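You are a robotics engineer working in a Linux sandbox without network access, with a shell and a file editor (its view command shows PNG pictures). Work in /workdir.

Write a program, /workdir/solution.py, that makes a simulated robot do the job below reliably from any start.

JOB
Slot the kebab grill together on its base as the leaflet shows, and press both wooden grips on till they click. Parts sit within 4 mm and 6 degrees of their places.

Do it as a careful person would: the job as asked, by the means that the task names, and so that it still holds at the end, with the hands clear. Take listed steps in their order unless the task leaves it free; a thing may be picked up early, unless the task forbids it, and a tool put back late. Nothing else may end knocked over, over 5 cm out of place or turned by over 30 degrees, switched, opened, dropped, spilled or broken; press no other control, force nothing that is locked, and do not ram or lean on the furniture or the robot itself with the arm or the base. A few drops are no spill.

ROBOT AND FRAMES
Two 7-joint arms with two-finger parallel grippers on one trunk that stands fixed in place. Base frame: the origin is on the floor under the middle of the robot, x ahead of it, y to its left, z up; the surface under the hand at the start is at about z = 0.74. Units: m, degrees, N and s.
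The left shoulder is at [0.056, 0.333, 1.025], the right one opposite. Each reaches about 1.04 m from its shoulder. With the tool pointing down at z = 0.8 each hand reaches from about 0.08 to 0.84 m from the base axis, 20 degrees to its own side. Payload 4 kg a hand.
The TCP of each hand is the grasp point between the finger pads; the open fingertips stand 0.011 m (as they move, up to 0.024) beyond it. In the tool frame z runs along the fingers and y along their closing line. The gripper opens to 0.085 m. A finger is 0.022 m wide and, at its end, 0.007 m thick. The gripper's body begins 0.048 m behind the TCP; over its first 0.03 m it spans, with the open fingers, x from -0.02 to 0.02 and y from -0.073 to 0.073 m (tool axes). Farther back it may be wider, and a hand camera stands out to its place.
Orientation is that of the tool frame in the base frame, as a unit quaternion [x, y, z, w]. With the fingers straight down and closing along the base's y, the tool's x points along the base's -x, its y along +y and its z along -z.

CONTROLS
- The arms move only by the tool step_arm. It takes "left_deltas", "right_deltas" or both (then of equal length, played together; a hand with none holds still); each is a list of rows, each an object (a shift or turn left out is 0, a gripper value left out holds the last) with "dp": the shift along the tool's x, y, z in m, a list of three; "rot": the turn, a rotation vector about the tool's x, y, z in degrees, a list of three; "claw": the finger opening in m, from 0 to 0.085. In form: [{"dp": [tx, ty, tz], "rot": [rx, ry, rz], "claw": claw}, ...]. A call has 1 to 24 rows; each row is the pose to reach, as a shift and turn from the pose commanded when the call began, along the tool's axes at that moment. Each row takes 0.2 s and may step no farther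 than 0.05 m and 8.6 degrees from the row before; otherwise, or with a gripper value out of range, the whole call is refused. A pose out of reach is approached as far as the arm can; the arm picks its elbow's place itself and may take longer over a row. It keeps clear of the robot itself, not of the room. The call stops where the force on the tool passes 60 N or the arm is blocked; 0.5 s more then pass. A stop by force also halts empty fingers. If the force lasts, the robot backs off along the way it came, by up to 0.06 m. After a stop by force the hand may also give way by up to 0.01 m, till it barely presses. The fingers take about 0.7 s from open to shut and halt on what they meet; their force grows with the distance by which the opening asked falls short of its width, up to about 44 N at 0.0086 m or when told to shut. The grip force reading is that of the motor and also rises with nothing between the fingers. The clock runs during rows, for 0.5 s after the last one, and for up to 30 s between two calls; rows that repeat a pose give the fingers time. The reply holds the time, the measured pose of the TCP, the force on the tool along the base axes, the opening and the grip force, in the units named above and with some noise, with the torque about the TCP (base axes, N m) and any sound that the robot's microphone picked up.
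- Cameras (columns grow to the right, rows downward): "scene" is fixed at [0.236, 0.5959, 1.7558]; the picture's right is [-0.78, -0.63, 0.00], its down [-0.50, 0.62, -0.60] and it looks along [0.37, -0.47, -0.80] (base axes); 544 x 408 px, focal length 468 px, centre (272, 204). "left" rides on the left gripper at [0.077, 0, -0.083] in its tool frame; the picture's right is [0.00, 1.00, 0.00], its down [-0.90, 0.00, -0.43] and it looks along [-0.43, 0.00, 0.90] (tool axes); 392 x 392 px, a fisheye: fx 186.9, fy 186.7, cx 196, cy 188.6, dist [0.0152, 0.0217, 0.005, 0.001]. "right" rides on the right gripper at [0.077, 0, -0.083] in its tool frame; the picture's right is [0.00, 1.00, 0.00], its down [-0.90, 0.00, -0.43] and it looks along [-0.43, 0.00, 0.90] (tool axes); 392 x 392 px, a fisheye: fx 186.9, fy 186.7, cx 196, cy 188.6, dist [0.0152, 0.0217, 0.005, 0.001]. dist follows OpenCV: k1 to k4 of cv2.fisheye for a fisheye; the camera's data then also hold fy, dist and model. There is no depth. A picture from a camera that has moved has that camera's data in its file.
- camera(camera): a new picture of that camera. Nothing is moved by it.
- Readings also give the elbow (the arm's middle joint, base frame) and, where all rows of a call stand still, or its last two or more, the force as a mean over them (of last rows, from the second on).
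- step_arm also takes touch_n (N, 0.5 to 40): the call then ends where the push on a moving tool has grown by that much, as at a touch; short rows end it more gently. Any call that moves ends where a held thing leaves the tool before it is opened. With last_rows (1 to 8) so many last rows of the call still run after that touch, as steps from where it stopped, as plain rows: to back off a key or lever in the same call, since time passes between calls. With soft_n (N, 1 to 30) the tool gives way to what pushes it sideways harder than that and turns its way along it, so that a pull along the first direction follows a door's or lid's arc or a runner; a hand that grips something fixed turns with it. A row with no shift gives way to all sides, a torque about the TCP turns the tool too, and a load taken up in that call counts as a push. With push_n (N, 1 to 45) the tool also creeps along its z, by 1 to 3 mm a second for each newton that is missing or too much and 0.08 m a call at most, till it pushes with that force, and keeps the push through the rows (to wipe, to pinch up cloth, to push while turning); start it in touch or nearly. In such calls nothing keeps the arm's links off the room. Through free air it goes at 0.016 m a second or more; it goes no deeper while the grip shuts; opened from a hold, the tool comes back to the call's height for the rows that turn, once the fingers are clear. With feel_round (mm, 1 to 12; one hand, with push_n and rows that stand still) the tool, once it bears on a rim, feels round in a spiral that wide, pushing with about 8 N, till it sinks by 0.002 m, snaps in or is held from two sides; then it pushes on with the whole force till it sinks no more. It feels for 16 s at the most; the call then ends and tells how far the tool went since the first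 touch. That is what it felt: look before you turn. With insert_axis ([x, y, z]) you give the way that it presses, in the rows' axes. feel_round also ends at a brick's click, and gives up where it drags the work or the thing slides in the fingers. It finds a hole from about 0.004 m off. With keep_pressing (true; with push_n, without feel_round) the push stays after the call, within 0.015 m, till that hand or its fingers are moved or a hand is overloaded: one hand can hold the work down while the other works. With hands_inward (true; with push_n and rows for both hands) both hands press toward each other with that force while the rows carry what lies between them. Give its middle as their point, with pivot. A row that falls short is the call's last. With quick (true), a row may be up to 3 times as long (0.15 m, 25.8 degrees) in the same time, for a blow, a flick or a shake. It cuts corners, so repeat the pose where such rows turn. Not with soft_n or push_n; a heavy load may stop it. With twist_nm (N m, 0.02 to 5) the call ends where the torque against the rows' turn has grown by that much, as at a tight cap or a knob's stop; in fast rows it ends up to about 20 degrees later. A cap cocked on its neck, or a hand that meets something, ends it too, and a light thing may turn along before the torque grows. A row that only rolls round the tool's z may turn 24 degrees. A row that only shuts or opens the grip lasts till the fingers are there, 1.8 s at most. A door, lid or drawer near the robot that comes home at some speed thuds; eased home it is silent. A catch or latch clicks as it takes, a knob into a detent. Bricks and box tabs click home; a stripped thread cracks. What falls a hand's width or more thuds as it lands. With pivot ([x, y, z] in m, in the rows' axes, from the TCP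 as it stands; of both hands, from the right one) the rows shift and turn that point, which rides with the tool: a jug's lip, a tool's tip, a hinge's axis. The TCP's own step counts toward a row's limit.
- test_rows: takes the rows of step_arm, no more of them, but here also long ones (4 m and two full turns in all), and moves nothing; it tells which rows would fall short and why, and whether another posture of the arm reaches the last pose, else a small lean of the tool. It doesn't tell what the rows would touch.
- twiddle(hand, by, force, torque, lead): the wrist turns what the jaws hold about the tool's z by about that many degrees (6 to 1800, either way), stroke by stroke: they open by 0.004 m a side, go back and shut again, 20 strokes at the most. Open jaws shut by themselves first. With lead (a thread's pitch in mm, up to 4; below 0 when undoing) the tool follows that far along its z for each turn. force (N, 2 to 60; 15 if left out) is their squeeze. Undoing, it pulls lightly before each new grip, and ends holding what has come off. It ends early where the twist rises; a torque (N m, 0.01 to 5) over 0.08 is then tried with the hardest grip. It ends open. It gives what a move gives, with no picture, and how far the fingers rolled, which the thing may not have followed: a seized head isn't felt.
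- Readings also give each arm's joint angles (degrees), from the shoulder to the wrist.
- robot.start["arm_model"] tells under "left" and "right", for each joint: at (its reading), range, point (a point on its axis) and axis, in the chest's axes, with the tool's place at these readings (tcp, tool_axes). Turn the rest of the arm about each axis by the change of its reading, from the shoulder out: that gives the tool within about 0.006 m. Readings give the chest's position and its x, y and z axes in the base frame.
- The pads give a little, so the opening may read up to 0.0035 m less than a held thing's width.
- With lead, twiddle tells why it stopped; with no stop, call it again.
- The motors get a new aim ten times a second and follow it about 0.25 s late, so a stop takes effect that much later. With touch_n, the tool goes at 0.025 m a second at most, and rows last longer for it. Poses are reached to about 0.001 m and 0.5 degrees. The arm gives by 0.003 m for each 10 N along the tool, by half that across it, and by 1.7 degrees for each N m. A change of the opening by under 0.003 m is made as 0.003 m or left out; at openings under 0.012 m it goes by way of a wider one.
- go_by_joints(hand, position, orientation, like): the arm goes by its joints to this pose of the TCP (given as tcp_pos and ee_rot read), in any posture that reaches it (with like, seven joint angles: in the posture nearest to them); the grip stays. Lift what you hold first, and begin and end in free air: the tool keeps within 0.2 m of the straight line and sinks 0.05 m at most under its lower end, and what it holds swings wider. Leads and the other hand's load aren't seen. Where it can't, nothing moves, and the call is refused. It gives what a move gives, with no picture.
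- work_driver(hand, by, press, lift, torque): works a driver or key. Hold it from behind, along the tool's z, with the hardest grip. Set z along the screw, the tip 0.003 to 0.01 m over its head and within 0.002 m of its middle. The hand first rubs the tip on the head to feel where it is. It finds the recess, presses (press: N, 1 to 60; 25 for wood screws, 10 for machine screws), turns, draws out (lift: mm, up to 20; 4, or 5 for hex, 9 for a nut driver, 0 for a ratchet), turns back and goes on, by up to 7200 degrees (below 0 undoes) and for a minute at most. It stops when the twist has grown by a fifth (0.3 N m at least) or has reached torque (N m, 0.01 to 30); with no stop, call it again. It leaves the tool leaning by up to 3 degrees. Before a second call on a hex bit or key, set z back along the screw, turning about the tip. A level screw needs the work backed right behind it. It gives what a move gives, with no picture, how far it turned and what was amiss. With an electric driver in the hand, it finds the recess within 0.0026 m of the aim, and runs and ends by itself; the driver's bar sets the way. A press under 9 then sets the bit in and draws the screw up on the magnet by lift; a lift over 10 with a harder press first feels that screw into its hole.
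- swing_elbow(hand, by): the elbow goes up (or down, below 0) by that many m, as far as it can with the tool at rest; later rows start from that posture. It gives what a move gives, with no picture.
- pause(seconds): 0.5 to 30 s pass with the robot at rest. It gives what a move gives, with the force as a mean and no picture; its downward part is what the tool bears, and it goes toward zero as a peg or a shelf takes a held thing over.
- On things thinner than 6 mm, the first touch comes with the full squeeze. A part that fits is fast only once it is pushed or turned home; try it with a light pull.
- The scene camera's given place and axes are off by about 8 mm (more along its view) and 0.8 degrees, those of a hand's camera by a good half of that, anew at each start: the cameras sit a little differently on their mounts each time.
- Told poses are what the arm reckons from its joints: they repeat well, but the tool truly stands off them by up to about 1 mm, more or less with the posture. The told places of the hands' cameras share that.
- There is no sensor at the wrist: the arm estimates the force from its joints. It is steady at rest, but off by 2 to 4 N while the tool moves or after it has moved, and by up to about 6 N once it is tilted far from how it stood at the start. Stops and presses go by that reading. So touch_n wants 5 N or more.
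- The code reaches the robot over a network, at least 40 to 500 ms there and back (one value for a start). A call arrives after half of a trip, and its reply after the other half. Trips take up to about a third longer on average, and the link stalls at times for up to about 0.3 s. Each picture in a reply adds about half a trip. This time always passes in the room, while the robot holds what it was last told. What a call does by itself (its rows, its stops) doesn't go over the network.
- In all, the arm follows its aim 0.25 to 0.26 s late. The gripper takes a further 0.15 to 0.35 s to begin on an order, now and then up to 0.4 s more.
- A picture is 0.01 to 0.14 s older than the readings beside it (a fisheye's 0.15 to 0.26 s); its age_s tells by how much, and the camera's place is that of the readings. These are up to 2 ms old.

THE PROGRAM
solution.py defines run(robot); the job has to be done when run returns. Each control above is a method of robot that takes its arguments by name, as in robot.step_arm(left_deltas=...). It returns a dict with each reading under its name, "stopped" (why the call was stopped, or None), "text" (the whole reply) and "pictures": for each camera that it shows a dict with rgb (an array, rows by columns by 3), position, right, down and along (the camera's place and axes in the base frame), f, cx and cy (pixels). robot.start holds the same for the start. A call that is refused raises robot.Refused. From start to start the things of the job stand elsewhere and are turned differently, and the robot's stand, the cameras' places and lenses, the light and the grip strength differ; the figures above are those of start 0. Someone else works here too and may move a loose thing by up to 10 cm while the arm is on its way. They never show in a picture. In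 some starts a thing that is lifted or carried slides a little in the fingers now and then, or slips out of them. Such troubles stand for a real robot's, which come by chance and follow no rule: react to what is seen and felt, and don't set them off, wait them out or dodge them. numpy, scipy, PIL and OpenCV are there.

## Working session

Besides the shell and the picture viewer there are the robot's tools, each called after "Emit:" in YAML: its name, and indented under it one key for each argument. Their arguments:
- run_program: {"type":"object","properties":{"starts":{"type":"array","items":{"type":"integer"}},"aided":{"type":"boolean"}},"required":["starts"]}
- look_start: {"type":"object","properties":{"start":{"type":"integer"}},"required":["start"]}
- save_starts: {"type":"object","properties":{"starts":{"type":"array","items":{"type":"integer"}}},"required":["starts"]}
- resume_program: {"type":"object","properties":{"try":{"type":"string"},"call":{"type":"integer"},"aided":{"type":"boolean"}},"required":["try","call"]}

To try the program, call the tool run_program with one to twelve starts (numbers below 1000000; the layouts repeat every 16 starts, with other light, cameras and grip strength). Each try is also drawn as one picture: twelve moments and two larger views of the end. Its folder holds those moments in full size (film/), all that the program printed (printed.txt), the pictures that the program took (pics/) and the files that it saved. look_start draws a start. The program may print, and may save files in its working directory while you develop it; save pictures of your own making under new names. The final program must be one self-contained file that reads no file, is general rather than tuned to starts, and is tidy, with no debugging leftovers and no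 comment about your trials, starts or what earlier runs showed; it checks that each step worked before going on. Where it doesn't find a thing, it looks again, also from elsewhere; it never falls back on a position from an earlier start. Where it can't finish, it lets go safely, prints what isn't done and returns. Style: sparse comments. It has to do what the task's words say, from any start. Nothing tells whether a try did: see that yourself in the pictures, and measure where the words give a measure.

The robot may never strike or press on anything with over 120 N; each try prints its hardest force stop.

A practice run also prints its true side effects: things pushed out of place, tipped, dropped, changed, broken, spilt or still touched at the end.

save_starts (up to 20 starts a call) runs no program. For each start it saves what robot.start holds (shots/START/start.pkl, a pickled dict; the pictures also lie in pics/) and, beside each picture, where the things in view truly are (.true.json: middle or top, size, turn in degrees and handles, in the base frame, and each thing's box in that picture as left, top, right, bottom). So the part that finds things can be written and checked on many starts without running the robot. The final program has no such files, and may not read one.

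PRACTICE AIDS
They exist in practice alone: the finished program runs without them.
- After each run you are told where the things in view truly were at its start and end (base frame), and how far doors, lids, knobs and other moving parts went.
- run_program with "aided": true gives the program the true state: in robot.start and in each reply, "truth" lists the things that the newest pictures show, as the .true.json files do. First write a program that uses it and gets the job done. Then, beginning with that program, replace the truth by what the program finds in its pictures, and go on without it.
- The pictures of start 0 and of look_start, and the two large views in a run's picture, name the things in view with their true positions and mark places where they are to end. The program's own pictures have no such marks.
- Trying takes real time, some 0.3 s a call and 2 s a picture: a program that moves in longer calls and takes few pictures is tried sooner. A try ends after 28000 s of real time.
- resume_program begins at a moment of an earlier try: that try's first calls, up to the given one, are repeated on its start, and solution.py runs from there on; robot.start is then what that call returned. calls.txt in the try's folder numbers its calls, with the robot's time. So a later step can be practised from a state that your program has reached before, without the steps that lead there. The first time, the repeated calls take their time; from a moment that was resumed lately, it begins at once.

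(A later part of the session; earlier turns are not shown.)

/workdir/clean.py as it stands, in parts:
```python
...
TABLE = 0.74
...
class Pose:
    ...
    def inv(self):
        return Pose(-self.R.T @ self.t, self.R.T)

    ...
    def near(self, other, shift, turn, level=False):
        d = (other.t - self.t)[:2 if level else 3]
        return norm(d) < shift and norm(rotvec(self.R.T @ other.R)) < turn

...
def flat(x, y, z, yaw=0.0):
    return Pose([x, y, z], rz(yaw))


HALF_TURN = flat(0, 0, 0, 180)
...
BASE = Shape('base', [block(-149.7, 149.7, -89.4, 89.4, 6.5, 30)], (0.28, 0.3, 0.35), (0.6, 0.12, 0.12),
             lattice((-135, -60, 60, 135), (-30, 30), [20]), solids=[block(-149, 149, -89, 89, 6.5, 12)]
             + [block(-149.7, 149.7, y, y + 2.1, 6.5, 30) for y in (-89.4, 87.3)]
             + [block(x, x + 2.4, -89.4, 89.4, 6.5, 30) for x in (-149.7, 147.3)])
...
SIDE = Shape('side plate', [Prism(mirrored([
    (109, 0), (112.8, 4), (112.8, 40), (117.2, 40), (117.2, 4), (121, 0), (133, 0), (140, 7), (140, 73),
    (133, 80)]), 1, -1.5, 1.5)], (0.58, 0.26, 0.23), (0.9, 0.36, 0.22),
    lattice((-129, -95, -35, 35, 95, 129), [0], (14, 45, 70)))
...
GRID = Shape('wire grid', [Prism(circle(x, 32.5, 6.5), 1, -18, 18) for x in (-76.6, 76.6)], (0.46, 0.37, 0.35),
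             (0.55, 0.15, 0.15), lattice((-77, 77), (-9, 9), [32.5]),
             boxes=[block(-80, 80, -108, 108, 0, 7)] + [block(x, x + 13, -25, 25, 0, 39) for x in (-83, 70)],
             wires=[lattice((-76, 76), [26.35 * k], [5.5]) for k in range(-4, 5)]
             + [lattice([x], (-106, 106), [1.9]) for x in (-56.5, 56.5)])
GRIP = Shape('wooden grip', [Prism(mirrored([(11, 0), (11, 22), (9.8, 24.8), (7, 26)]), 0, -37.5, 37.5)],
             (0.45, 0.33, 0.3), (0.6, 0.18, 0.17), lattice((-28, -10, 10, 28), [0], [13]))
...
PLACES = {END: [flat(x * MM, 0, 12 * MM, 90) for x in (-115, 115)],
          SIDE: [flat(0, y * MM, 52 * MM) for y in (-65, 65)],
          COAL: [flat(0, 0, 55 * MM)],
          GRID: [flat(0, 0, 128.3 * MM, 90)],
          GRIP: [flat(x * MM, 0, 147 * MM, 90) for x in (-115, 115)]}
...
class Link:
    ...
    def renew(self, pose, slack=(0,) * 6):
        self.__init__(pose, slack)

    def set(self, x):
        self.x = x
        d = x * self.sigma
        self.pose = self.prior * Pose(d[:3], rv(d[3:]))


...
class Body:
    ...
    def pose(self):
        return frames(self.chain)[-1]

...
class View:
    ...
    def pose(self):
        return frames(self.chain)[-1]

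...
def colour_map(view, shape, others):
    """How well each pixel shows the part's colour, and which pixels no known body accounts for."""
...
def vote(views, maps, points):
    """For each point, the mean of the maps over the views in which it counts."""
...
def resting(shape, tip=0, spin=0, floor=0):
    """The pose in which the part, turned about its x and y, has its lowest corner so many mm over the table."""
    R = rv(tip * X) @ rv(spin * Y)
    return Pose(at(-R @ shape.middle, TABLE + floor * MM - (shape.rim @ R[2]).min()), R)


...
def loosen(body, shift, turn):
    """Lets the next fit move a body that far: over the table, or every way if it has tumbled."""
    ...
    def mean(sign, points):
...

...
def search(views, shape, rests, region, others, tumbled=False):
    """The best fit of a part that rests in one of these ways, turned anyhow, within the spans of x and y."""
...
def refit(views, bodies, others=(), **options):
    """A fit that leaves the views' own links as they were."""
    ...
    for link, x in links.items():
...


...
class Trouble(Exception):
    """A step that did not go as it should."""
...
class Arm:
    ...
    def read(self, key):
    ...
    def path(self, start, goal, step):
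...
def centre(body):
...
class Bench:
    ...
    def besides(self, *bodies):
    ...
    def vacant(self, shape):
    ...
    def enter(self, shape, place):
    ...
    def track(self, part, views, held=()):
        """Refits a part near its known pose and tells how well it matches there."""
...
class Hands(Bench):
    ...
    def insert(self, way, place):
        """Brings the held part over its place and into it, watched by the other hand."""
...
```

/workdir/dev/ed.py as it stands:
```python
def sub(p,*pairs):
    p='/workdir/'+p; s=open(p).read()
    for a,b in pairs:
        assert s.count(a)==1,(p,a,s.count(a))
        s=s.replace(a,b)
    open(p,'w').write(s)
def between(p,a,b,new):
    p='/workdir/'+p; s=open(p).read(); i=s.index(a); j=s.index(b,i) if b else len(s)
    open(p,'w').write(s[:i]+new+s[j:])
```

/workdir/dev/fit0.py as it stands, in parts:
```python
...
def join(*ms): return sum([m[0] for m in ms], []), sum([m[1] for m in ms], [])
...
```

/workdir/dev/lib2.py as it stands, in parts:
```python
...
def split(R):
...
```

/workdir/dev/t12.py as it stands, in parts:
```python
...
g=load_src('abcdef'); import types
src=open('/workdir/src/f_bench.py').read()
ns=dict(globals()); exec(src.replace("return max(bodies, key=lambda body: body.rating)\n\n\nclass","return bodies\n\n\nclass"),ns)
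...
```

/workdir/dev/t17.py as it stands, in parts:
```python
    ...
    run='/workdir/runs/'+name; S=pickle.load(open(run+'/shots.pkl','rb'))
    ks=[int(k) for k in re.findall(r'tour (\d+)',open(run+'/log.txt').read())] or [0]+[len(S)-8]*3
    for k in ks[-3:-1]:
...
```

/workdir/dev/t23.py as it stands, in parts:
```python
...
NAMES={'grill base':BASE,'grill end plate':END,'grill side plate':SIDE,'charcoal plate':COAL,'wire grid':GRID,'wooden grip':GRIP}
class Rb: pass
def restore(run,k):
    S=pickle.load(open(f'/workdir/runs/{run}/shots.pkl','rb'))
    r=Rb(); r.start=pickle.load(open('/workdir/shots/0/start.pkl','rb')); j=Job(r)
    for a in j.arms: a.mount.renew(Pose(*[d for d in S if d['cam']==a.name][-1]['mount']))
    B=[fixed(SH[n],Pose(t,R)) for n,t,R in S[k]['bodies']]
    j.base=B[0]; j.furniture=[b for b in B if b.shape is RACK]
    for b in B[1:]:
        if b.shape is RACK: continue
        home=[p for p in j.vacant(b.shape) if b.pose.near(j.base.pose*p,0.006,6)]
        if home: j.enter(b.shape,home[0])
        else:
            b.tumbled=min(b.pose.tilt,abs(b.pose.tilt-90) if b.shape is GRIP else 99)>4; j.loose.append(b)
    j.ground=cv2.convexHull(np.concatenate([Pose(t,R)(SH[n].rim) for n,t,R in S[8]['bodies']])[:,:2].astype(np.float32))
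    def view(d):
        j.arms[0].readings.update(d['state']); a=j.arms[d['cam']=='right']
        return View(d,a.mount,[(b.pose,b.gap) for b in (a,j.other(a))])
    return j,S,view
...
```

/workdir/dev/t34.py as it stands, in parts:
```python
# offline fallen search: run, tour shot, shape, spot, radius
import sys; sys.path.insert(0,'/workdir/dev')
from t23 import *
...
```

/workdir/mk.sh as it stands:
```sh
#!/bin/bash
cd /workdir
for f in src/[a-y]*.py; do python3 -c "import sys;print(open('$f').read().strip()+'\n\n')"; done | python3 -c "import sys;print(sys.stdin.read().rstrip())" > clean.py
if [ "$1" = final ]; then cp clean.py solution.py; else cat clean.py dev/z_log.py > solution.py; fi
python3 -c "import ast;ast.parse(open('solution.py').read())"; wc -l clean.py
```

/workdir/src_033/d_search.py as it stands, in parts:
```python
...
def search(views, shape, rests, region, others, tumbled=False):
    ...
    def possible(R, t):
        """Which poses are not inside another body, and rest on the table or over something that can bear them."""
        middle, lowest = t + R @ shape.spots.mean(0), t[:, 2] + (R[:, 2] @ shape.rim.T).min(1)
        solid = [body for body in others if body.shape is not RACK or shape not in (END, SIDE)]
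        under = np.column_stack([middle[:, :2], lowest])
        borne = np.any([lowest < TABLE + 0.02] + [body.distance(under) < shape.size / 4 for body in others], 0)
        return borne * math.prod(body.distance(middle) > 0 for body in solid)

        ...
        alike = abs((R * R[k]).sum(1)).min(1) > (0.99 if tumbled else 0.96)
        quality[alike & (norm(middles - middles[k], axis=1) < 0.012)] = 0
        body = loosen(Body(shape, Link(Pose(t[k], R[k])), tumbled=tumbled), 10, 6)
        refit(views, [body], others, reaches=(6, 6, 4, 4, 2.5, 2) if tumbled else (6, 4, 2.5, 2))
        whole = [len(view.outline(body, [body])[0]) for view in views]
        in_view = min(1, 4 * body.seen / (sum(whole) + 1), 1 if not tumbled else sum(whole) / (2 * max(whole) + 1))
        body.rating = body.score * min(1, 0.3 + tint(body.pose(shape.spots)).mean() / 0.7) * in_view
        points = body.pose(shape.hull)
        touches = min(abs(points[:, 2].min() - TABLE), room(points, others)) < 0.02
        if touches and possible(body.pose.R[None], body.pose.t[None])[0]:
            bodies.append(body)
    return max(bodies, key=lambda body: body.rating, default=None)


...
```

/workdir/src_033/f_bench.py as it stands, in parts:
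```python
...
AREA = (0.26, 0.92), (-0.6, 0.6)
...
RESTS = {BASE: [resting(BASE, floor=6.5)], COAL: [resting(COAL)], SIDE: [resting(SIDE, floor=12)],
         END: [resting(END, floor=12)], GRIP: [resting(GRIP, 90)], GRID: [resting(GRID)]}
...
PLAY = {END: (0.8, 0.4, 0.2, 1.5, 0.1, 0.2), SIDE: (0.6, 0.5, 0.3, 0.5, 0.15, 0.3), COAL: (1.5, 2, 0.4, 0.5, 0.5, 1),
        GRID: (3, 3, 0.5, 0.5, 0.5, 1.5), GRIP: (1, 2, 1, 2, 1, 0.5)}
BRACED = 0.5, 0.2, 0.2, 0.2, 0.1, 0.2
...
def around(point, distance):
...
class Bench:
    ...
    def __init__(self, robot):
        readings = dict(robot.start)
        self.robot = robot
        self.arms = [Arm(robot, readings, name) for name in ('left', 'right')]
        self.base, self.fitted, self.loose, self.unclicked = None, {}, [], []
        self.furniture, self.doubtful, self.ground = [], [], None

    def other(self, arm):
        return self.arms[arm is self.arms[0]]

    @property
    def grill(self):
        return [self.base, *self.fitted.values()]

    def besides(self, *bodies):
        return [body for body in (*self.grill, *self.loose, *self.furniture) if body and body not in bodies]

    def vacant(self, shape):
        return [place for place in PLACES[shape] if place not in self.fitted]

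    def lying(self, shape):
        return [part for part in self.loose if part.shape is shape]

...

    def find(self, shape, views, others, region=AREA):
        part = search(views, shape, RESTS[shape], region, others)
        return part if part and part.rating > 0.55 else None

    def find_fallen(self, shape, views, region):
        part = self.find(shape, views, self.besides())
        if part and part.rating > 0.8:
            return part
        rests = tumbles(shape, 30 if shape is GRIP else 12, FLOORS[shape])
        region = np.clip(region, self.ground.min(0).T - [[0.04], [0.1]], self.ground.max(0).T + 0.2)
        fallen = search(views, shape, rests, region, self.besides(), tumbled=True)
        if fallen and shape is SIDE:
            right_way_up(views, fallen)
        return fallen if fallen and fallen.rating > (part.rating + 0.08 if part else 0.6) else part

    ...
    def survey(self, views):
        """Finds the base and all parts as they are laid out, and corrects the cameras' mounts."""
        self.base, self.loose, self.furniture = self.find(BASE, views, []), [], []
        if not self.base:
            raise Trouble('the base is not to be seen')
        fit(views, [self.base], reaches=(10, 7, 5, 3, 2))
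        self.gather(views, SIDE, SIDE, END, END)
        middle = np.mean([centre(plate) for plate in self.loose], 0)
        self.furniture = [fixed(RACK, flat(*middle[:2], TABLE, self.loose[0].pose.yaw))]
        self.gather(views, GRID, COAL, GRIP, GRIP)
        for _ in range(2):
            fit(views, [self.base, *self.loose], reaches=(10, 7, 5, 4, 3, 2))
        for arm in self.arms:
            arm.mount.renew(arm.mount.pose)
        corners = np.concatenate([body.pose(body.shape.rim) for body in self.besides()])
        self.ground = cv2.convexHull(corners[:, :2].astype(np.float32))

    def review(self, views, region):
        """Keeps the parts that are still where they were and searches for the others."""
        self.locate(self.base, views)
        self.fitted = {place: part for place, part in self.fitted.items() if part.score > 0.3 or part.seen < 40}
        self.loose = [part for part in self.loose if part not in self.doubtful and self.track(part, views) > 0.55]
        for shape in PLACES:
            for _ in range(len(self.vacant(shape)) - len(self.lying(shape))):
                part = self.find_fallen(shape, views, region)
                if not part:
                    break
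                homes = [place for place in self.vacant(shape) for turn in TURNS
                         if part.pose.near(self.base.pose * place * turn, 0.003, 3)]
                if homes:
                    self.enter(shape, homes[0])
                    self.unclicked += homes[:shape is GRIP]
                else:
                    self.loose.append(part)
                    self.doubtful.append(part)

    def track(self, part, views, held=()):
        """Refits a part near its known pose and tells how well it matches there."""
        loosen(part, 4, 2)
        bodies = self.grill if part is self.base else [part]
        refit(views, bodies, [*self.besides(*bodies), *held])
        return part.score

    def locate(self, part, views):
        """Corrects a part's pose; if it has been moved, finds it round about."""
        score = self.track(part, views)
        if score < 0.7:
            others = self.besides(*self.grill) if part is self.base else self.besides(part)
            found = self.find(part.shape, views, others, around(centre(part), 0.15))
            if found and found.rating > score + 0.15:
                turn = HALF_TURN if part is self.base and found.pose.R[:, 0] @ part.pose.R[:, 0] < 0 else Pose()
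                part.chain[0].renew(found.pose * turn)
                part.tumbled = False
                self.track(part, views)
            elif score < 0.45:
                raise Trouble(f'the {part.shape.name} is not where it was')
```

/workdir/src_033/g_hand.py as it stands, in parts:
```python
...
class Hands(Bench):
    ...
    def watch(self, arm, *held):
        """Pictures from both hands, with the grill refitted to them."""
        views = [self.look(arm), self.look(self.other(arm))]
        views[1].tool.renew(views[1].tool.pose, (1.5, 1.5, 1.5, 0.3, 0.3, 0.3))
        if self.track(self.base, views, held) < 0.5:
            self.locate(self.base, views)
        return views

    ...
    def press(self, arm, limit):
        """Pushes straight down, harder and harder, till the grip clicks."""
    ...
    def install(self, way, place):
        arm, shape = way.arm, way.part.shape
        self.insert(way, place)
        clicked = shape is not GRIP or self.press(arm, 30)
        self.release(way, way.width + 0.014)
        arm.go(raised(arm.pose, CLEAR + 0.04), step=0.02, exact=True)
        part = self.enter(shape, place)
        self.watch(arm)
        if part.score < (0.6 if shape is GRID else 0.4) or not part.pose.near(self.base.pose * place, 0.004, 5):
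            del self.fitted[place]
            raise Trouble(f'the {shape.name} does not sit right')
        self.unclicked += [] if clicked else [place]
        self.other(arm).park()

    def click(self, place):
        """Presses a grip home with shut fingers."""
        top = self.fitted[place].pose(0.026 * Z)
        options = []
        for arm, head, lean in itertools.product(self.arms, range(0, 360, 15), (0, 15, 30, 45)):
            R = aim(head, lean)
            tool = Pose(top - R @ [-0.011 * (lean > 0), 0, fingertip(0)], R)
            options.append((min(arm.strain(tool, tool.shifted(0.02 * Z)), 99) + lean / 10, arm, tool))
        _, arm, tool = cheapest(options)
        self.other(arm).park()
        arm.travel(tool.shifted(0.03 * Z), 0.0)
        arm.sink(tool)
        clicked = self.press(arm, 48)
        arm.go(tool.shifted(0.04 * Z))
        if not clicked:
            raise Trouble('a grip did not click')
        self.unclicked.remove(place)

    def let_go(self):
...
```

```bash
cd /workdir; cat dev/l.sh; bash dev/l.sh 033_start39 1060 1300 | cut -c1-260; echo; bash dev/l.sh 033_start41 110 330 | cut -c1-330
```

```text
#!/bin/bash
# log of a run between two times, without the routine review lines
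awk -v a=${2:-0} -v b=${3:-99999} '$1>=a && $1<=b' /workdir/runs/$1/log.txt | cut -c1-${W:-260} | grep -v 'track \[[0-9]*, [0-9]*, [0-9]*\] \(side\|wire\|char\|wood\)' | grep -v '^ *[0-9.]*     \(side\|wire\|char\|wood\|base\|end \)' | grep -v '>review'
1063.2    track [83] wood[ 0.524 -0.401  0.751] y120 wood 0.70/80 err [-1.2 -0.6  0.2] t90/90
1063.2    track [82, 83] wood[ 0.524 -0.4    0.751] y120 wood 0.73/114 err [-1.2 -0.4  0. ] t90/90
1063.2    rolled cap [ 0.86  0.5  -0.  ] rating 0.36 [(30.0, 90)]
1075.1   <take right wood[ 0.524 -0.4    0.751] y120 w76 P[ 0.525 -0.4    0.74 ] y120 lean25 c1.2 gap 0.0759 force 30.7 span 0.580 [ 2. 57.  4. 77. 10. 68. 26.]
1075.1   <headroom 0.79 cpu 0
1103.1   track [84] wood[ 0.526 -0.399  0.753] y120 wood 0.90/38 err [-0.3  0.2  0. ] t0/0
1109.4   track [85] wood[ 0.525 -0.4    0.753] y120 wood 0.93/56 err [-1.2 -0.8  0.2] t0/0
1109.4   track [84, 85] wood[ 0.525 -0.4    0.753] y120 wood 0.96/96 err [-0.9 -0.6  0.4] t0/0
1109.4   rolled cap [ 0. -0.  1.] rating 0.32 [(-150.0, 0)]
1119.2  <take right wood[ 0.525 -0.4    0.753] y120 w22  lean0 c0.0 gap 0.0221 force 37.6 span 0.472 [ -9.  43.  -1. 101.   1.  36. -53.]
1119.2  >install right wood[ 0.525 -0.4    0.753] y120 w22  lean0 c0.0 P[-0.115  0.     0.147] y90
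1125.3   <vantage P[ 0.53  -0.068  0.97 ] y-0 cpu 0
1138.4    track [86, 87] base[ 0.597 -0.117  0.759] y77 base 0.91/76 end  0.76/95 end  0.73/74 side 0.63/276 side 0.55/218 char 0.64/212 wire 0.84/324 err [-0.5  1.2  0.7] t0/0 play [-0.2 -1.2 -0.2  0.4 -0.3  0. ] [-0.4 -0.1 -0.1 -0.3 -0.3 -0.1]
1138.4   gauge #86 off [ -2.8   1.2 -25.8] [-0.07  0.62  0.41] slid [ 0.8 -0.   0. ] [-0.  -0.1 -0.1] wood 0.55/62 base 0.90/77 end  0.79/104 end  0.79/72 side 0.65/267 side 0.52/218 char 0.66/208 wire 0.84/324 err [-0.7  0.1  2.4] t0/1
1154.4   steps True 44.5:-0.2 35.9:-0.8 196.4:0.0 193.3:-0.7 191.4:0.3 189.2:0.3 187.8:0.6 185.6:0.0 183.4:0.7 181.2:0.7 179.8:1.1 177.7:2.5 177.6:5.0 seat 175.7 F [-0.6  0.4  5. ]
1154.4   track [88, 89] base[ 0.597 -0.117  0.759] y77 base 0.88/73 end  0.72/83 end  0.41/103 side 0.78/245 side 0.53/200 char 0.60/236 wire 0.84/315 err [-0.1  0.7  1.2] t0/0 play [ 0.  -0.6  1.1 -0.1 -1.9  0.2] [-0.2 -0.4 -0.6 -0.1 -0.3 -0.1]
1157.8      * right [ 0.5717 -0.2292  0.9162] F [-2.9  0.6 12.4] gap 0.0221 ['heard: snap'] [  3.  36. -13.  82.   8.  63. -30.]
1158.8   steps True 177.5:8.1 177.4:11.1 176.2:12.4 176.2:8.2
1164.8   track [90, 91] base[ 0.597 -0.117  0.759] y77 base 0.82/88 end  0.73/135 end  0.76/50 side 0.66/276 side 0.55/240 char 0.66/207 wire 0.86/309 wood 0.77/113 err [-0.2  1.2  1. ] t0/1 play [-0.7  0.2 -0.1 -0.3 -0.5 -0. ] [-0.4  3.3  0.2  5.5 -0.5 -0.1]
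1164.8   TROUBLE in install the wooden grip does not sit right
1164.8  SETBACK Trouble('the wooden grip does not sit right') [('grill base', [0.597, -0.118, 0.758], 77.0, 0), (' end plate', [0.571, -0.229, 0.827], -103.0, 0), (' end plate', [0.622, -0.005, 0.827], -103.0, 0), ('side plate', [0.659, -0.132, 0.832], -103.0,
1164.8  >let_go
1271.2  tour 92
1271.2   track [92, 93, 94] base[ 0.597 -0.117  0.758] y77 base 0.91/340 end  0.75/355 end  0.62/223 side 0.66/493 side 0.61/506 char 0.62/417 wire 0.88/661 err [0.  0.6 0.4] t0/0 play [ 0.3  0.3  0.3 -0.2  0.2 -0.5] [ 0.2  0.1 -0.2 -0.3 -0.3 -0.1]
1271.2    find wooden grip None
1271.2   fallen wooden grip ('wood[ 0.571 -0.225  0.886] y168', '0.76', True, 'err [  0.4   4.2 -14. ] t0/148')
1271.2  >relay left wood[ 0.4   -0.215  0.752] y20 w26 P[ 0.375 -0.137  0.752] y-0 lean0 c1.1
1295.1    track [100] wood[ 0.401 -0.215  0.752] y20 wood 0.90/38 err [-0.4  0.1  0.7] t90/90

 119.7  tour 0
 119.7  >survey 
 119.7  <base_goal P[0.601 0.098 0.74 ] y77 cpu 0
 119.7  >drag left base[0.601 0.118 0.758] y77 w3  lean0 c0.0 
 158.2    track [8] base[0.601 0.117 0.757] y77 base 0.90/155 err [-0.  -1.2 -0.5] t0/0 play
 168.4    track [9] base[0.597 0.121 0.758] y75 base 0.09/81 err [-89.8 -22.7  -0.5] t0/0 play
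 168.4   <take none 1 gap 0.024
 168.4  <base_goal P[0.601 0.097 0.739] y77 cpu 0
 168.4  >drag left base[0.601 0.117 0.757] y77 w3  lean0 c0.0 
 179.7    track [10] base[0.601 0.124 0.757] y77 base 0.01/113 err [-85.8 -19.6  -0.5] t0/0 play
 179.7    find base ('base[0.687 0.144 0.758] y75', '0.98', 'err [0.1 0.3 0.1] t0/0')
 179.7    track [10] base[0.687 0.144 0.758] y75 base 0.98/167 err [ 0.1  0.3 -0. ] t0/0 play
 179.7   <take none 1 gap 0.024
 179.7  <base_goal P[0.617 0.084 0.74 ] y75 cpu 6
 179.7  >drag left base[0.687 0.144 0.758] y75 w3  lean0 c0.0 
 198.6    track [11] base[0.686 0.144 0.758] y75 base 0.97/146 err [-0.7 -0.4 -0.1] t0/0 play
 205.9    track [12] base[0.687 0.145 0.758] y75 base 0.97/154 err [-0.5  1.5  0.4] t0/0 play
 205.9    track [11, 12] base[0.686 0.145 0.759] y75 base 0.98/302 err [-0.6  0.6  0.5] t0/0 play
 219.2   <take left base[0.686 0.145 0.759] y75 w3  lean0 c0.0 gap 0.0027 force 23.6 span 0.576 [ 25.  51.   1.  78.  -1.  51. -99.]
 230.6   track [13] base[0.618 0.087 0.759] y76 base 0.75/146 err [ -6.7 -22.    1.3] t0/1 play
 239.7   track [14] end [0.646 0.441 0.827] y90 end  0.83/102 err [0.2 1.1 0.1] t0/0
 246.3   track [15] end [0.645 0.441 0.827] y90 end  0.86/75 err [-0.8  0.6  0.1] t0/1
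 246.3   track [14, 15] end [0.646 0.441 0.827] y90 end  0.86/178 err [-0.4  0.9  0.2] t0/0
 260.5  <take left end [0.646 0.441 0.827] y90 w3  lean0 c0.0 gap 0.0027 force 23.8 span 0.622 [-10.  47.   2.  65.  -2.  68. -78.]
 260.5  >install left end [0.646 0.441 0.827] y90 w3  lean0 c0.0 P[-0.115  0.     0.012] y90
 270.4   <vantage P[ 0.516 -0.215  0.97 ] y-10 cpu 0
 283.7    track [16, 17] base[0.618 0.091 0.759] y76 base 0.77/227 err [ -6.5 -18.    1.2] t0/1 play
 283.7   gauge #16 off [  0.6   4.5 -27.9] [-0.09 -0.41  0.39] slid [  0.   -1.1 -12.2] [-0.4  0.4 -0.1] end  0.79/98 base 0.77/231 err [ 0.4 -0.3 -2. ] t1/1
 286.2    track [18, 19] base[0.619 0.09  0.759] y76 base 0.74/224 err [ -5.9 -18.5   1.2] t0/1 play
 286.2   gauge #18 off [ -0.6   0.2 -39.6] [ 0.06  0.4  -0.03] slid [  0.3  -1.7 -12.6] [-0.6  0.  -0. ] end  0.89/115 base 0.72/225 err [-0.1 -1.2 -3. ] t1/1
 309.6   steps True 188.3:-3.3 186.1:-4.0 183.9:-4.8 182.2:-4.4 179.3:-4.2 178.0:-3.4 176.1:-4.9 173.4:-3.6 171.5:-3.6 170.0:-4.9 168.0:-3.4 165.2:-3.6 162.8:-3.5 160.7:-3.4 158.7:-3.0 seat 159.1 F [-0.3  0.8 -3. ]
 309.6   track [20, 21] base[0.619 0.092 0.759] y77 base 0.63/268 err [ -5.8 -17.2   1.2] t0/1 play
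 316.9   track [22, 23] base[0.619 0.096 0.759] y76 base 0.74/203 end  0.12/124 err [ -5.7 -12.9   0.9] t0/1 play [-0.6  0.  -0.   0.1 -0.   0. ]
 316.9   TROUBLE in install the end plate does not sit right
 316.9  SETBACK Trouble('the end plate does not sit right') [('grill base', [0.625, 0.109, 0.758], -104.0, 0), (' end plate', [0.582, 0.44, 0.827], 0.0, 0), (' end plate', [0.561, -0.129, 0.75], 67.0, 91), ('side plate', [0.454, 0.44, 0.792], -90.0, 0), ('side
 316.9  >let_go
```

```bash
cd /workdir; export OMP_NUM_THREADS=1; cat > dev/t35.py <<'EOF'
# in recorded tours: score of a part at its place, when it is there and when it is not
import sys,glob,re; sys.path.insert(0,'/workdir/dev')
from t23 import *
np.set_printoptions(legacy='1.25')
runs=sorted(glob.glob('/workdir/runs/0[123][0-9]_start*/shots.pkl'))[int(sys.argv[1])::2]
for f in runs:
    run=f.split('/')[-2]
    if not (run[:3] in ('019','028','029','033')): continue
    tours=[int(m) for m in re.findall(r'tour (\d+)',open(f.replace('shots.pkl','log.txt')).read())][1:3]
    for k in tours:
        try: j,S,view=restore(run,k)
        except Exception as e: continue
        V=[view(d) for d in S[k:k+8]]
        T={tuple(t['centre']):t for d in S[k:k+8] for t in d['truth'] if t['name'] in NAMES}
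        j.loose=[b for b in j.loose if any(norm(centre(b)-t['centre'])<0.01 for t in T.values())]
        j.track(j.base,V); out=[]
        def there(sh,p): return any(NAMES[t['name']] is sh and norm((j.base.pose*p)(sh.middle)-t['centre'])<0.005 for t in T.values())
        def test(sh,p):
            part=j.enter(sh,p); j.track(j.base,V)
            tint=vote(V,[colour_map(v,sh,j.besides(part)) for v in V],part.pose(sh.spots)).mean()
            out.append('%s %s %.2f/%d tint %.2f'%(sh.name[:4],'THERE' if there(sh,p) else 'no',part.score,part.seen,tint))
        last=list(j.fitted)[-1:]
        for p in last: sh=j.fitted.pop(p).shape; test(sh,p)
        sh=next((s for s in PLACES if j.vacant(s)),None)
        for p in j.vacant(sh) if sh else (): test(sh,p); del j.fitted[p]
        print(run,k,' | '.join(out),flush=True)
EOF
python3 dev/t35.py 0 > /tmp/o1 2>&1 & python3 dev/t35.py 1 > /tmp/o2 2>&1; wait; cat /tmp/o1 /tmp/o2 | sed 's/^[^ ]* [0-9]* //' | tr '|' '\n' | sed 's/^ //' | sort | awk '{k=$1" "$2; a[k]=a[k]" "$3":"$5} END {for (k in a) print k, a[k]}' | sort | sed -E 's/\/[0-9]+//g'
```

```text
char THERE  0.60:0.30 0.64:0.30 0.66:0.42 0.79:0.36 0.94:0.39
char no  0.30:0.30
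end THERE  0.57:0.59 0.68:0.64 0.69:0.63 0.69:0.66 0.69:0.62 0.72:0.60 0.72:0.72 0.72:0.59 0.73:0.67 0.73:0.66 0.74:0.72 0.75:0.76 0.78:0.67 0.81:0.69 0.82:0.59
end no  0.08:0.24 0.09:0.28 0.09:0.31 0.09:0.29 0.10:0.26 0.11:0.32 0.11:0.27 0.11:0.26 0.11:0.27 0.12:0.32 0.13:0.26 0.13:0.32 0.13:0.29 0.13:0.29 0.14:0.25 0.14:0.39 0.14:0.25 0.14:0.28 0.15:0.43 0.15:0.32 0.16:0.28 0.16:0.33 0.16:0.24 0.16:0.34 0.17:0.25 0.17:0.30 0.17:0.42 0.17:0.32 0.18:0.29 0.20:0.28 0.20:0.26 0.25:0.35
side THERE  0.82:0.74 0.84:0.71 0.86:0.70 0.89:0.69 0.90:0.74 0.91:0.75 0.91:0.59 0.92:0.69 0.92:0.64 0.93:0.69 0.93:0.66 0.93:0.74
side no  0.04:0.33 0.04:0.29 0.05:0.11 0.07:0.51 0.08:0.46 0.08:0.36 0.08:0.26 0.09:0.30 0.09:0.32 0.10:0.26 0.10:0.07 0.10:0.15 0.10:0.15 0.11:0.21 0.11:0.38 0.11:0.11 0.12:0.32 0.12:0.48 0.12:0.27 0.13:0.14 0.13:0.28 0.16:0.30 0.18:0.55
wire THERE  0.84:0.80 0.85:0.77 0.87:0.76
wire no  0.09:0.18 0.11:0.32 0.13:0.34
wood THERE  0.59:0.86 0.63:0.89
wood no  0.22:0.30 0.23:0.45 0.24:0.39 0.41:0.30
```

```bash
cd /workdir; export OMP_NUM_THREADS=1; cat > /tmp/e.py <<'EOF'
import sys; sys.path.insert(0,'/workdir/dev')
from ed import *
between('src/f_bench.py','    def review(self',None,'''    def review(self, views, region):
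        """Keeps the parts that are still where they were and searches for the others."""
        self.locate(self.base, views)
        self.fitted = {place: part for place, part in self.fitted.items() if part.score > 0.3 or part.seen < 40}
        self.loose = [part for part in self.loose if part not in self.doubtful and self.track(part, views) > 0.55]
        for shape in PLACES:
            for place in self.vacant(shape):
                if len(self.vacant(shape)) > len(self.lying(shape)):
                    self.enter(shape, place)
                    self.track(self.base, views)
                    self.confirm(place, 0.5)
            for _ in range(len(self.vacant(shape)) - len(self.lying(shape))):
                part = self.find_fallen(shape, views, region)
                if not part:
                    break
                self.loose.append(part)
                self.doubtful.append(part)

    def confirm(self, place, score):
        """A part counts as fitted only if it has been seen to sit in its place."""
        part, home = self.fitted[place], self.base.pose * place
        if part.score < score or norm(centre(part) - home(part.shape.middle)) > 0.004 or not part.pose.near(home, 1, 6):
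            del self.fitted[place]
        return place in self.fitted

    def track(self, part, views, held=()):
        """Refits a part, or the whole grill, near its known pose and tells how well it matches there."""
        loosen(part, 4, 2)
        bodies = self.grill if part is self.base else [part]
        refit(views, bodies, [*self.besides(*bodies), *held])
        return sum(body.matched for body in bodies) / (sum(body.seen for body in bodies) + 4)

    def locate(self, part, views, held=()):
        """Corrects a part's pose; if it has been moved, finds it round about."""
        score, known, tumbled = self.track(part, views, held), part.pose, part.tumbled
        others = [*self.besides(part, *self.grill * (part is self.base)), *held]
        found = score < 0.88 and self.find(part.shape, views, others, around(centre(part), 0.15))
        if found:
            turn = HALF_TURN if part is self.base and found.pose.R[:, 0] @ known.R[:, 0] < 0 else Pose()
            part.chain[0].renew(found.pose * turn)
            part.tumbled = False
            if norm(centre(found) - known(part.shape.middle)) + 1 - abs(found.pose.R[:, 0] @ known.R[:, 0]) > 0.003:
                if self.track(part, views, held) > score + 0.08:
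                    return
            part.chain[0].renew(known)
            part.tumbled = tumbled
            self.track(part, views, held)
        if score < 0.45:
            raise Trouble(f'the {part.shape.name} is not where it was')
''')
sub('src/f_bench.py',("self.base, self.fitted, self.loose, self.unclicked = None, {}, [], []","self.base, self.fitted, self.loose, self.clicked = None, {}, [], set()"),
("GRIP: (1, 2, 1, 2, 1, 0.5)","GRIP: (1, 1.5, 1, 1, 1, 0.5)"),
("""    def besides(self""","""    @property
    def unclicked(self):
        return [place for place in PLACES[GRIP] if place in self.fitted and place not in self.clicked]

    def besides(self"""))
sub('src/g_hand.py',("""        if self.track(self.base, views, held) < 0.5:
            self.locate(self.base, views)
""","""        self.locate(self.base, views, held)
"""),
("""        clicked = shape is not GRIP or self.press(arm, 30)
""","""        if shape is GRIP and self.press(arm, 30):
            self.clicked.add(place)
"""),
("""        part = self.enter(shape, place)
        self.watch(arm)
        if part.score < (0.6 if shape is GRID else 0.4) or not part.pose.near(self.base.pose * place, 0.004, 5):
            del self.fitted[place]
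            raise Trouble(f'the {shape.name} does not sit right')
        self.unclicked += [] if clicked else [place]
""","""        self.enter(shape, place)
        self.watch(arm)
        if not self.confirm(place, 0.6 if shape is GRID else 0.4):
            raise Trouble(f'the {shape.name} does not sit right')
"""),("        self.unclicked.remove(place)\n","        self.clicked.add(place)\n"))
EOF
python3 /tmp/e.py; ./mk.sh; grep -n "unclicked" dev/*.py | head; grep -h "track \[[0-9]*, [0-9]*\] base" runs/033*/log.txt | python3 -c "
import sys,re,numpy as np
S=[]
for l in sys.stdin:
    m=re.findall(r'(\d\.\d\d)/(\d+)',l); s=sum(float(a)*(int(b)+4) for a,b in m)/(sum(int(b) for a,b in m)+4); S.append((s,float(m[0][0]),l[:170]))
print(len(S),np.percentile([s[0] for s in S],[0,1,5,25,50,75,100]).round(2),np.percentile([s[1] for s in S],[0,1,5,25,50,75,100]).round(2))
for s in sorted(S)[:6]: print(round(s[0],2),s[2])
"
```

```text
1762 clean.py
304 [0.51 0.56 0.63 0.69 0.77 0.84 0.99] [0.6  0.62 0.71 0.86 0.92 0.94 0.99]
0.51  316.9   track [22, 23] base[0.619 0.096 0.759] y76 base 0.74/203 end  0.12/124 err [ -5.7 -12.9   0.9] t0/1 play [-0.6  0.  -0.   0.1 -0.   0. ]

0.54  789.7   track [55, 56] base[0.617 0.028 0.76 ] y176 base 0.90/36 end  0.49/59 end  0.35/105 side 0.65/239 side 0.36/133 err [-0.6  2.4  1.6] t0/0 play [ 0.2  0.1  0.3  0
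0.55  614.4   track [44, 45] base[0.566 0.119 0.758] y-8 base 0.80/46 end  0.26/127 end  0.45/51 side 0.14/131 side 0.85/247 err [-0.5 -0.2  0.2] t0/0 play [-0.   0.2 -0.1 -0.
0.56 1075.0   track [82, 83] base[ 0.664 -0.051  0.759] y84 base 0.94/92 end  0.48/140 end  0.65/47 side 0.41/92 side 0.32/209 char 0.44/85 wire 0.75/180 wood 0.46/9 err [ 0.7
0.57 1067.1   track [80, 81] base[0.652 0.016 0.759] y93 base 0.94/105 end  0.70/53 end  0.43/164 side 0.43/185 side 0.40/85 char 0.29/154 wire 0.79/174 wood 0.77/18 err [ 0.6
0.58  406.5   track [28, 29] base[0.525 0.031 0.759] y177 base 0.66/171 end  0.55/182 end  0.39/70 err [ 0.2 -0.1  1.1] t0/0 play [-0.1  0.1  0.1  0.1  0.   0.1] [-0.5  0.   0
```

```bash
cd /workdir; export OMP_NUM_THREADS=1; cat > /tmp/e.py <<'EOF'
import sys; sys.path.insert(0,'/workdir/dev')
from ed import *
between('src/f_bench.py','    def locate(self',None,'''    def locate(self, part, views, held=()):
        """Corrects a part's pose; if it has been moved, finds it round about."""
        def moved_to(pose, tumbled):
            part.chain[0].renew(pose)
            part.tumbled = tumbled
            return self.track(part, views, held)

        score, known = self.track(part, views, held), (part.pose, part.tumbled)
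        others = [*self.besides(part, *self.grill * (part is self.base)), *held]
        found = score < 0.88 and self.find(part.shape, views, others, around(centre(part), 0.15))
        if found:
            turn = HALF_TURN if part is self.base and found.pose.R[:, 0] @ part.pose.R[:, 0] < 0 else Pose()
            if moved_to(found.pose * turn, False) < score + 0.08:
                moved_to(*known)
        if max(score, part.score) < 0.45:
            raise Trouble(f'the {part.shape.name} is not where it was')
''')
EOF
python3 /tmp/e.py; ./mk.sh; cat > dev/t36.py <<'EOF'
import sys; sys.path.insert(0,'/workdir/dev')
from t23 import *
np.set_printoptions(legacy='1.25')
for run,ks in eval(sys.argv[1]):
  for shift in ([0,0,0],[.02,0,0],[0,.02,0],[.06,.05,0]):
    j,S,view=restore(run,ks[0]); V=[view(S[k]) for k in ks]
    T=[t for k in ks for t in S[k]['truth'] if t['name']=='grill base'][0]
    j.base.chain[0].renew(j.base.pose*Pose(shift)); t0=time.time()
    try: j.locate(j.base,V)
    except Trouble as e: print(e)
    print(run,ks,shift,len(j.fitted),((centre(j.base)-T['centre'])*1e3).round(1),'%.2f %.1fs'%(j.base.score,time.time()-t0))
EOF
python3 dev/t36.py "[('033_start41',[13]),('033_start41',[16,17]),('033_start39',[86,87]),('033_start39',[90,91]),('033_start32',[55,56]),('033_start40',[44,45])]"
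```

```text
1761 clean.py
033_start41 [13] [0, 0, 0] 0 [-1.1 -0.1  0. ] 0.98 1.0s
033_start41 [13] [0.02, 0, 0] 0 [-1.  -0.   1.4] 0.96 0.0s
033_start41 [13] [0, 0.02, 0] 0 [-1.1 -0.1 -0. ] 0.97 0.9s
033_start41 [13] [0.06, 0.05, 0] 0 [-1.1 -0.   0. ] 0.97 0.9s
033_start41 [16, 17] [0, 0, 0] 0 [-1.1  1.   0.5] 0.90 1.5s
033_start41 [16, 17] [0.02, 0, 0] 0 [-1.2  1.3  1.4] 0.90 0.0s
033_start41 [16, 17] [0, 0.02, 0] 0 [-1.2  1.   0.5] 0.90 1.6s
033_start41 [16, 17] [0.06, 0.05, 0] 0 [-1.1  1.1  0.5] 0.90 1.6s
033_start39 [86, 87] [0, 0, 0] 6 [-0.4  1.1  0.6] 0.87 0.8s
033_start39 [86, 87] [0.02, 0, 0] 6 [ 3.8 16.8  0.2] 0.46 0.8s
033_start39 [86, 87] [0, 0.02, 0] 6 [-23.9   6.9   0.5] 0.81 0.7s
the base is not where it was
033_start39 [86, 87] [0.06, 0.05, 0] 6 [-32.3  67.9   0.4] 0.39 0.8s
033_start39 [90, 91] [0, 0, 0] 7 [-0.1  1.2  0.9] 0.80 0.8s
033_start39 [90, 91] [0.02, 0, 0] 7 [ 2.7 16.   0.4] 0.40 1.3s
033_start39 [90, 91] [0, 0.02, 0] 7 [-23.8   6.9   0.7] 0.80 0.7s
the base is not where it was
033_start39 [90, 91] [0.06, 0.05, 0] 7 [-31.5  67.1   0.6] 0.36 0.8s
033_start32 [55, 56] [0, 0, 0] 4 [1.2 1.7 1.5] 0.90 0.3s
033_start32 [55, 56] [0.02, 0, 0] 4 [-20.7   3.5   1.6] 0.76 0.2s
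the base is not where it was
033_start32 [55, 56] [0, 0.02, 0] 4 [  0.6 -18.5   1.3] 0.08 0.2s
the base is not where it was
033_start32 [55, 56] [0.06, 0.05, 0] 4 [-59.7 -47.    1.1] 0.36 0.4s
033_start40 [44, 45] [0, 0, 0] 4 [-0.1 -0.9  0.3] 0.87 0.4s
033_start40 [44, 45] [0.02, 0, 0] 4 [17.2 -3.   0.4] 0.56 0.4s
the base is not where it was
033_start40 [44, 45] [0, 0.02, 0] 4 [ 2.5 18.1  0.5] 0.34 0.4s
the base is not where it was
033_start40 [44, 45] [0.06, 0.05, 0] 4 [64.5 39.3  0.5] 0.14 0.4s
```

```bash
cd /workdir; cat > dev/t37.py <<'EOF'
# when was anything moved by somebody else?
import pickle,glob,numpy as np
for f in sorted(glob.glob('/workdir/runs/0[123][0-9]_start*/shots.pkl')):
    run=f.split('/')[-2]
    if run[:3] not in ('016','017','018','019','028','029','033'): continue
    try: S=pickle.load(open(f,'rb'))
    except Exception: continue
    last=None; out=[]
    for i,d in enumerate(S):
        T=d.get('truth') or []
        b=[t for t in T if t['name']=='grill base']
        if not b: continue
        c=np.array(b[0]['centre'])
        n=sum(1 for t in T if 'plate' in t['name'] and t['centre'][2]>0.81 and np.hypot(*(np.array(t['centre'])-c)[:2])<0.125 and t['centre'][2]<0.835)
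        if last is not None and np.linalg.norm(c-last)>0.004: out.append((d['tag'],round(float(np.linalg.norm(c-last))*1e3),n))
        last=c
    if out: print(run,out)
EOF
python3 dev/t37.py
```

```text
017_start19 [('220', 62, 0)]
017_start22 [('226', 33, 0)]
017_start25 [('157', 9, 0)]
017_start28 [('186', 32, 0)]
017_start29 [('212', 96, 0)]
017_start31 [('219', 56, 0)]
018_start16 [('239', 106, 0)]
018_start19 [('218', 62, 0)]
018_start25 [('181', 12, 0)]
018_start28 [('190', 80, 0), ('272', 85, 0)]
018_start29 [('239', 96, 0)]
018_start31 [('238', 56, 0)]
019_start16 [('277', 107, 0)]
019_start19 [('213', 62, 0)]
019_start22 [('362', 53, 0)]
019_start29 [('240', 96, 0)]
028_start0 [('369', 109, 0)]
028_start1 [('1032', 4, 1)]
028_start12 [('190', 29, 0)]
028_start3 [('238', 64, 0), ('1447', 19, 2)]
029_start0 [('591', 109, 0)]
029_start12 [('177', 30, 0)]
029_start3 [('240', 64, 0), ('789', 29, 3)]
033_start32 [('315', 105, 0)]
033_start35 [('230', 64, 0)]
033_start38 [('303', 54, 0)]
033_start41 [('168', 90, 0), ('231', 71, 0)]
```

```bash
cd /workdir; export OMP_NUM_THREADS=1; cat > /tmp/e.py <<'EOF'
import sys; sys.path.insert(0,'/workdir/dev')
from ed import *
between('src/f_bench.py','    def locate(self',None,'''    def whereabouts(self, part, views, held):
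        """Poses to which a part may have been moved. A half-built grill shows best by its side plates."""
        grill = self.grill if part is self.base else [part]
        others, region = [*self.besides(*grill), *held], around(centre(part), 0.18)
        sides = [place for place in PLACES[SIDE] if self.fitted.get(place) in grill]
        found = (search(views, SIDE, [resting(SIDE, floor=52)], region, others) if sides
                 else self.find(part.shape, views, others, region))
        if not found:
            return []
        turn = HALF_TURN if part is self.base and found.pose.R[:, 0] @ part.pose.R[:, 0] < 0 else Pose()
        pose = found.pose * turn
        return [flat(*(pose * place.inv()).t[:2], TABLE, pose.yaw) for place in sides] or [pose]

    def locate(self, part, views, held=()):
        """Corrects a part's pose; if it has been moved, finds it round about."""
        def moved_to(pose, tumbled):
            part.chain[0].renew(pose)
            part.tumbled = tumbled
            return self.track(part, views, held)

        options = [(self.track(part, views, held), part.pose, part.tumbled)]
        if options[0][0] < 0.88:
            for pose in self.whereabouts(part, views, held):
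                options.append((moved_to(pose, False) - 0.08, part.pose, False))
            if max(moved_to(*max(options, key=lambda option: option[0])[1:]), part.score) < 0.45:
                raise Trouble(f'the {part.shape.name} is not where it was')
''')
EOF
python3 /tmp/e.py; ./mk.sh; python3 dev/t36.py "[('033_start41',[13]),('033_start39',[86,87]),('033_start39',[90,91]),('033_start32',[55,56]),('033_start40',[44,45]),('033_start40',[36,37]),('033_start36',[28,29]),('033_start39',range(92,100))]"
```

```text
1771 clean.py
033_start41 [13] [0, 0, 0] 0 [-1.2  0.  -0.1] 0.97 0.9s
033_start41 [13] [0.02, 0, 0] 0 [-1.  -0.   1.4] 0.96 0.0s
033_start41 [13] [0, 0.02, 0] 0 [-1.2 -0.1 -0.1] 0.97 0.9s
033_start41 [13] [0.06, 0.05, 0] 0 [-1.2 -0.  -0.1] 0.97 0.9s
033_start39 [86, 87] [0, 0, 0] 6 [-0.3  1.1  0.6] 0.90 0.6s
033_start39 [86, 87] [0.02, 0, 0] 6 [ 3.9 16.6  0.1] 0.48 0.6s
033_start39 [86, 87] [0, 0.02, 0] 6 [-24.8   6.8   0.4] 0.87 0.6s
the base is not where it was
033_start39 [86, 87] [0.06, 0.05, 0] 6 [-31.2  67.4   0.6] 0.39 0.6s
033_start39 [90, 91] [0, 0, 0] 7 [-0.2  1.2  0.7] 0.91 0.6s
033_start39 [90, 91] [0.02, 0, 0] 7 [ 2.7 16.   0.4] 0.38 0.6s
033_start39 [90, 91] [0, 0.02, 0] 7 [-24.5   6.9   0.5] 0.82 0.6s
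033_start39 [90, 91] [0.06, 0.05, 0] 7 [-30.2  66.7   0.6] 0.45 0.6s
033_start32 [55, 56] [0, 0, 0] 4 [1.3 1.7 1.8] 0.90 0.7s
033_start32 [55, 56] [0.02, 0, 0] 4 [-20.9   3.7   2. ] 0.76 0.7s
the base is not where it was
033_start32 [55, 56] [0, 0.02, 0] 4 [  1.6 -18.8   1.5] 0.06 0.7s
the base is not where it was
033_start32 [55, 56] [0.06, 0.05, 0] 4 [-59.  -47.5   1.1] 0.40 0.8s
033_start40 [44, 45] [0, 0, 0] 4 [-0.1 -0.9  0.3] 0.91 0.8s
033_start40 [44, 45] [0.02, 0, 0] 4 [17.2 -3.   0.5] 0.53 0.8s
the base is not where it was
033_start40 [44, 45] [0, 0.02, 0] 4 [ 2.  17.7  0.1] 0.40 1.0s
the base is not where it was
033_start40 [44, 45] [0.06, 0.05, 0] 4 [63.8 38.7  0.4] 0.15 1.0s
033_start40 [36, 37] [0, 0, 0] 3 [ 0.2 -0.6 -0.2] 0.67 0.4s
033_start40 [36, 37] [0.02, 0, 0] 3 [11.4 -2.   0.2] 0.64 0.5s
the base is not where it was
033_start40 [36, 37] [0, 0.02, 0] 3 [ 3.7 18.   1.8] 0.17 0.5s
the base is not where it was
033_start40 [36, 37] [0.06, 0.05, 0] 3 [67.4 40.7 -0.5] 0.02 0.5s
033_start36 [28, 29] [0, 0, 0] 2 [ 0.4 -0.2  1.2] 0.67 1.7s
033_start36 [28, 29] [0.02, 0, 0] 2 [-21.1   0.6   0.9] 0.55 1.7s
the base is not where it was
033_start36 [28, 29] [0, 0.02, 0] 2 [  5.7 -15.5   1.5] 0.41 1.7s
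the base is not where it was
033_start36 [28, 29] [0.06, 0.05, 0] 2 [-60.4 -52.6   0.9] 0.04 1.6s
033_start39 range(92, 100) [0, 0, 0] 6 [-0.   0.7  0.1] 0.91 2.0s
033_start39 range(92, 100) [0.02, 0, 0] 6 [ 5.1 22.5 -0.3] 0.57 2.1s
033_start39 range(92, 100) [0, 0.02, 0] 6 [-21.3   5.7   1.3] 0.47 2.0s
the base is not where it was
033_start39 range(92, 100) [0.06, 0.05, 0] 6 [-31.1  67.8   0.5] 0.07 2.0s
```

```bash
cd /workdir; export OMP_NUM_THREADS=1; cat > /tmp/e.py <<'EOF'
import sys; sys.path.insert(0,'/workdir/dev')
from ed import *
sub('src/d_search.py',("        return borne * math.prod(","        return (borne | (not tumbled)) * math.prod("),
("        touches = min(abs(points","        touches = not tumbled or min(abs(points"))
sub('src/f_bench.py',("""        found = (search(views, SIDE, [resting(SIDE, floor=52)], region, others) if sides
                 else self.find(part.shape, views, others, region))
""","""        shape, rests = (SIDE, [resting(SIDE, floor=52)]) if sides else (part.shape, RESTS[part.shape])
        found = search(views, shape, rests, region, others)
"""),("""        if not found:
            return []
""","""        if not found or found.rating < (0.55 if len(grill) == 1 else 0):
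            return []
"""),("    def find(self, shape, views, others, region=AREA):\n        part = search(views, shape, RESTS[shape], region, others)","    def find(self, shape, views):\n        part = search(views, shape, RESTS[shape], AREA, self.besides())"),
("part = self.find(shape, views, self.besides())\n        if part and","part = self.find(shape, views)\n        if part and"),
("part = self.find(shape, views, self.besides())\n            if not","part = self.find(shape, views)\n            if not"),
("self.base, self.loose, self.furniture = self.find(BASE, views, []), [], []\n","self.base, self.loose, self.furniture = None, [], []\n        self.base = self.find(BASE, views)\n"))
EOF
python3 /tmp/e.py; ./mk.sh; python3 dev/t36.py "[('033_start41',[13]),('033_start39',[86,87]),('033_start39',[90,91]),('033_start32',[55,56]),('033_start40',[44,45]),('033_start40',[36,37]),('033_start36',[28,29]),('033_start39',range(92,100))]"
```

```text
1772 clean.py
033_start41 [13] [0, 0, 0] 0 [-1.2  0.  -0.1] 0.97 1.0s
033_start41 [13] [0.02, 0, 0] 0 [-1.  -0.   1.4] 0.96 0.0s
033_start41 [13] [0, 0.02, 0] 0 [-1.2 -0.1 -0.1] 0.97 0.8s
033_start41 [13] [0.06, 0.05, 0] 0 [-1.2 -0.  -0.1] 0.97 0.9s
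033_start39 [86, 87] [0, 0, 0] 6 [-0.4  1.   0.7] 0.89 1.0s
033_start39 [86, 87] [0.02, 0, 0] 6 [ 3.4 16.7  0.4] 0.53 1.1s
033_start39 [86, 87] [0, 0.02, 0] 6 [-0.5  1.1  0.6] 0.87 1.0s
033_start39 [86, 87] [0.06, 0.05, 0] 6 [-0.5  1.1  0.6] 0.86 1.0s
033_start39 [90, 91] [0, 0, 0] 7 [-0.2  1.2  0.7] 0.91 1.2s
033_start39 [90, 91] [0.02, 0, 0] 7 [-0.4  1.3  0.4] 0.88 1.2s
033_start39 [90, 91] [0, 0.02, 0] 7 [-0.4  1.3  0.4] 0.91 1.2s
033_start39 [90, 91] [0.06, 0.05, 0] 7 [-0.5  1.3  0.5] 0.84 1.2s
033_start32 [55, 56] [0, 0, 0] 4 [0.7 1.1 1.5] 0.90 1.1s
033_start32 [55, 56] [0.02, 0, 0] 4 [-20.7   3.7   2. ] 0.78 1.0s
033_start32 [55, 56] [0, 0.02, 0] 4 [0.6 1.1 0.9] 0.90 1.1s
033_start32 [55, 56] [0.06, 0.05, 0] 4 [0.7 1.1 1.1] 0.90 1.1s
033_start40 [44, 45] [0, 0, 0] 4 [-0.1 -0.9  0.3] 0.90 1.3s
033_start40 [44, 45] [0.02, 0, 0] 4 [-0.  -1.   0.4] 0.90 1.3s
033_start40 [44, 45] [0, 0.02, 0] 4 [-0.1 -1.   0.4] 0.91 1.2s
033_start40 [44, 45] [0.06, 0.05, 0] 4 [-0.1 -1.   0.4] 0.90 1.3s
033_start40 [36, 37] [0, 0, 0] 3 [ 1.2 -0.8  0.3] 0.67 0.7s
033_start40 [36, 37] [0.02, 0, 0] 3 [11.4 -2.   0.2] 0.64 0.7s
033_start40 [36, 37] [0, 0.02, 0] 3 [ 1.2 -0.8  0.2] 0.68 0.7s
the base is not where it was
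033_start40 [36, 37] [0.06, 0.05, 0] 3 [ 19.  126.6   0.2] 0.18 0.6s
033_start36 [28, 29] [0, 0, 0] 2 [ 0.3 -0.3  1.1] 0.66 2.0s
033_start36 [28, 29] [0.02, 0, 0] 2 [-21.4   0.6   0.9] 0.54 1.9s
the base is not where it was
033_start36 [28, 29] [0, 0.02, 0] 2 [  5.8 -15.5   1.5] 0.40 1.8s
033_start36 [28, 29] [0.06, 0.05, 0] 2 [-39.5   1.4   0.3] 0.50 1.9s
033_start39 range(92, 100) [0, 0, 0] 6 [0.  0.7 0.2] 0.89 3.5s
033_start39 range(92, 100) [0.02, 0, 0] 6 [-0.   0.7 -0.1] 0.91 3.4s
033_start39 range(92, 100) [0, 0.02, 0] 6 [-0.   0.7 -0.1] 0.90 3.4s
033_start39 range(92, 100) [0.06, 0.05, 0] 6 [-0.   0.7 -0.1] 0.90 3.4s
```

```bash
cd /workdir; python3 dev/drop.py "{'side plate':1,'end plate':1}" 4 11
```

```text
1772 clean.py
```

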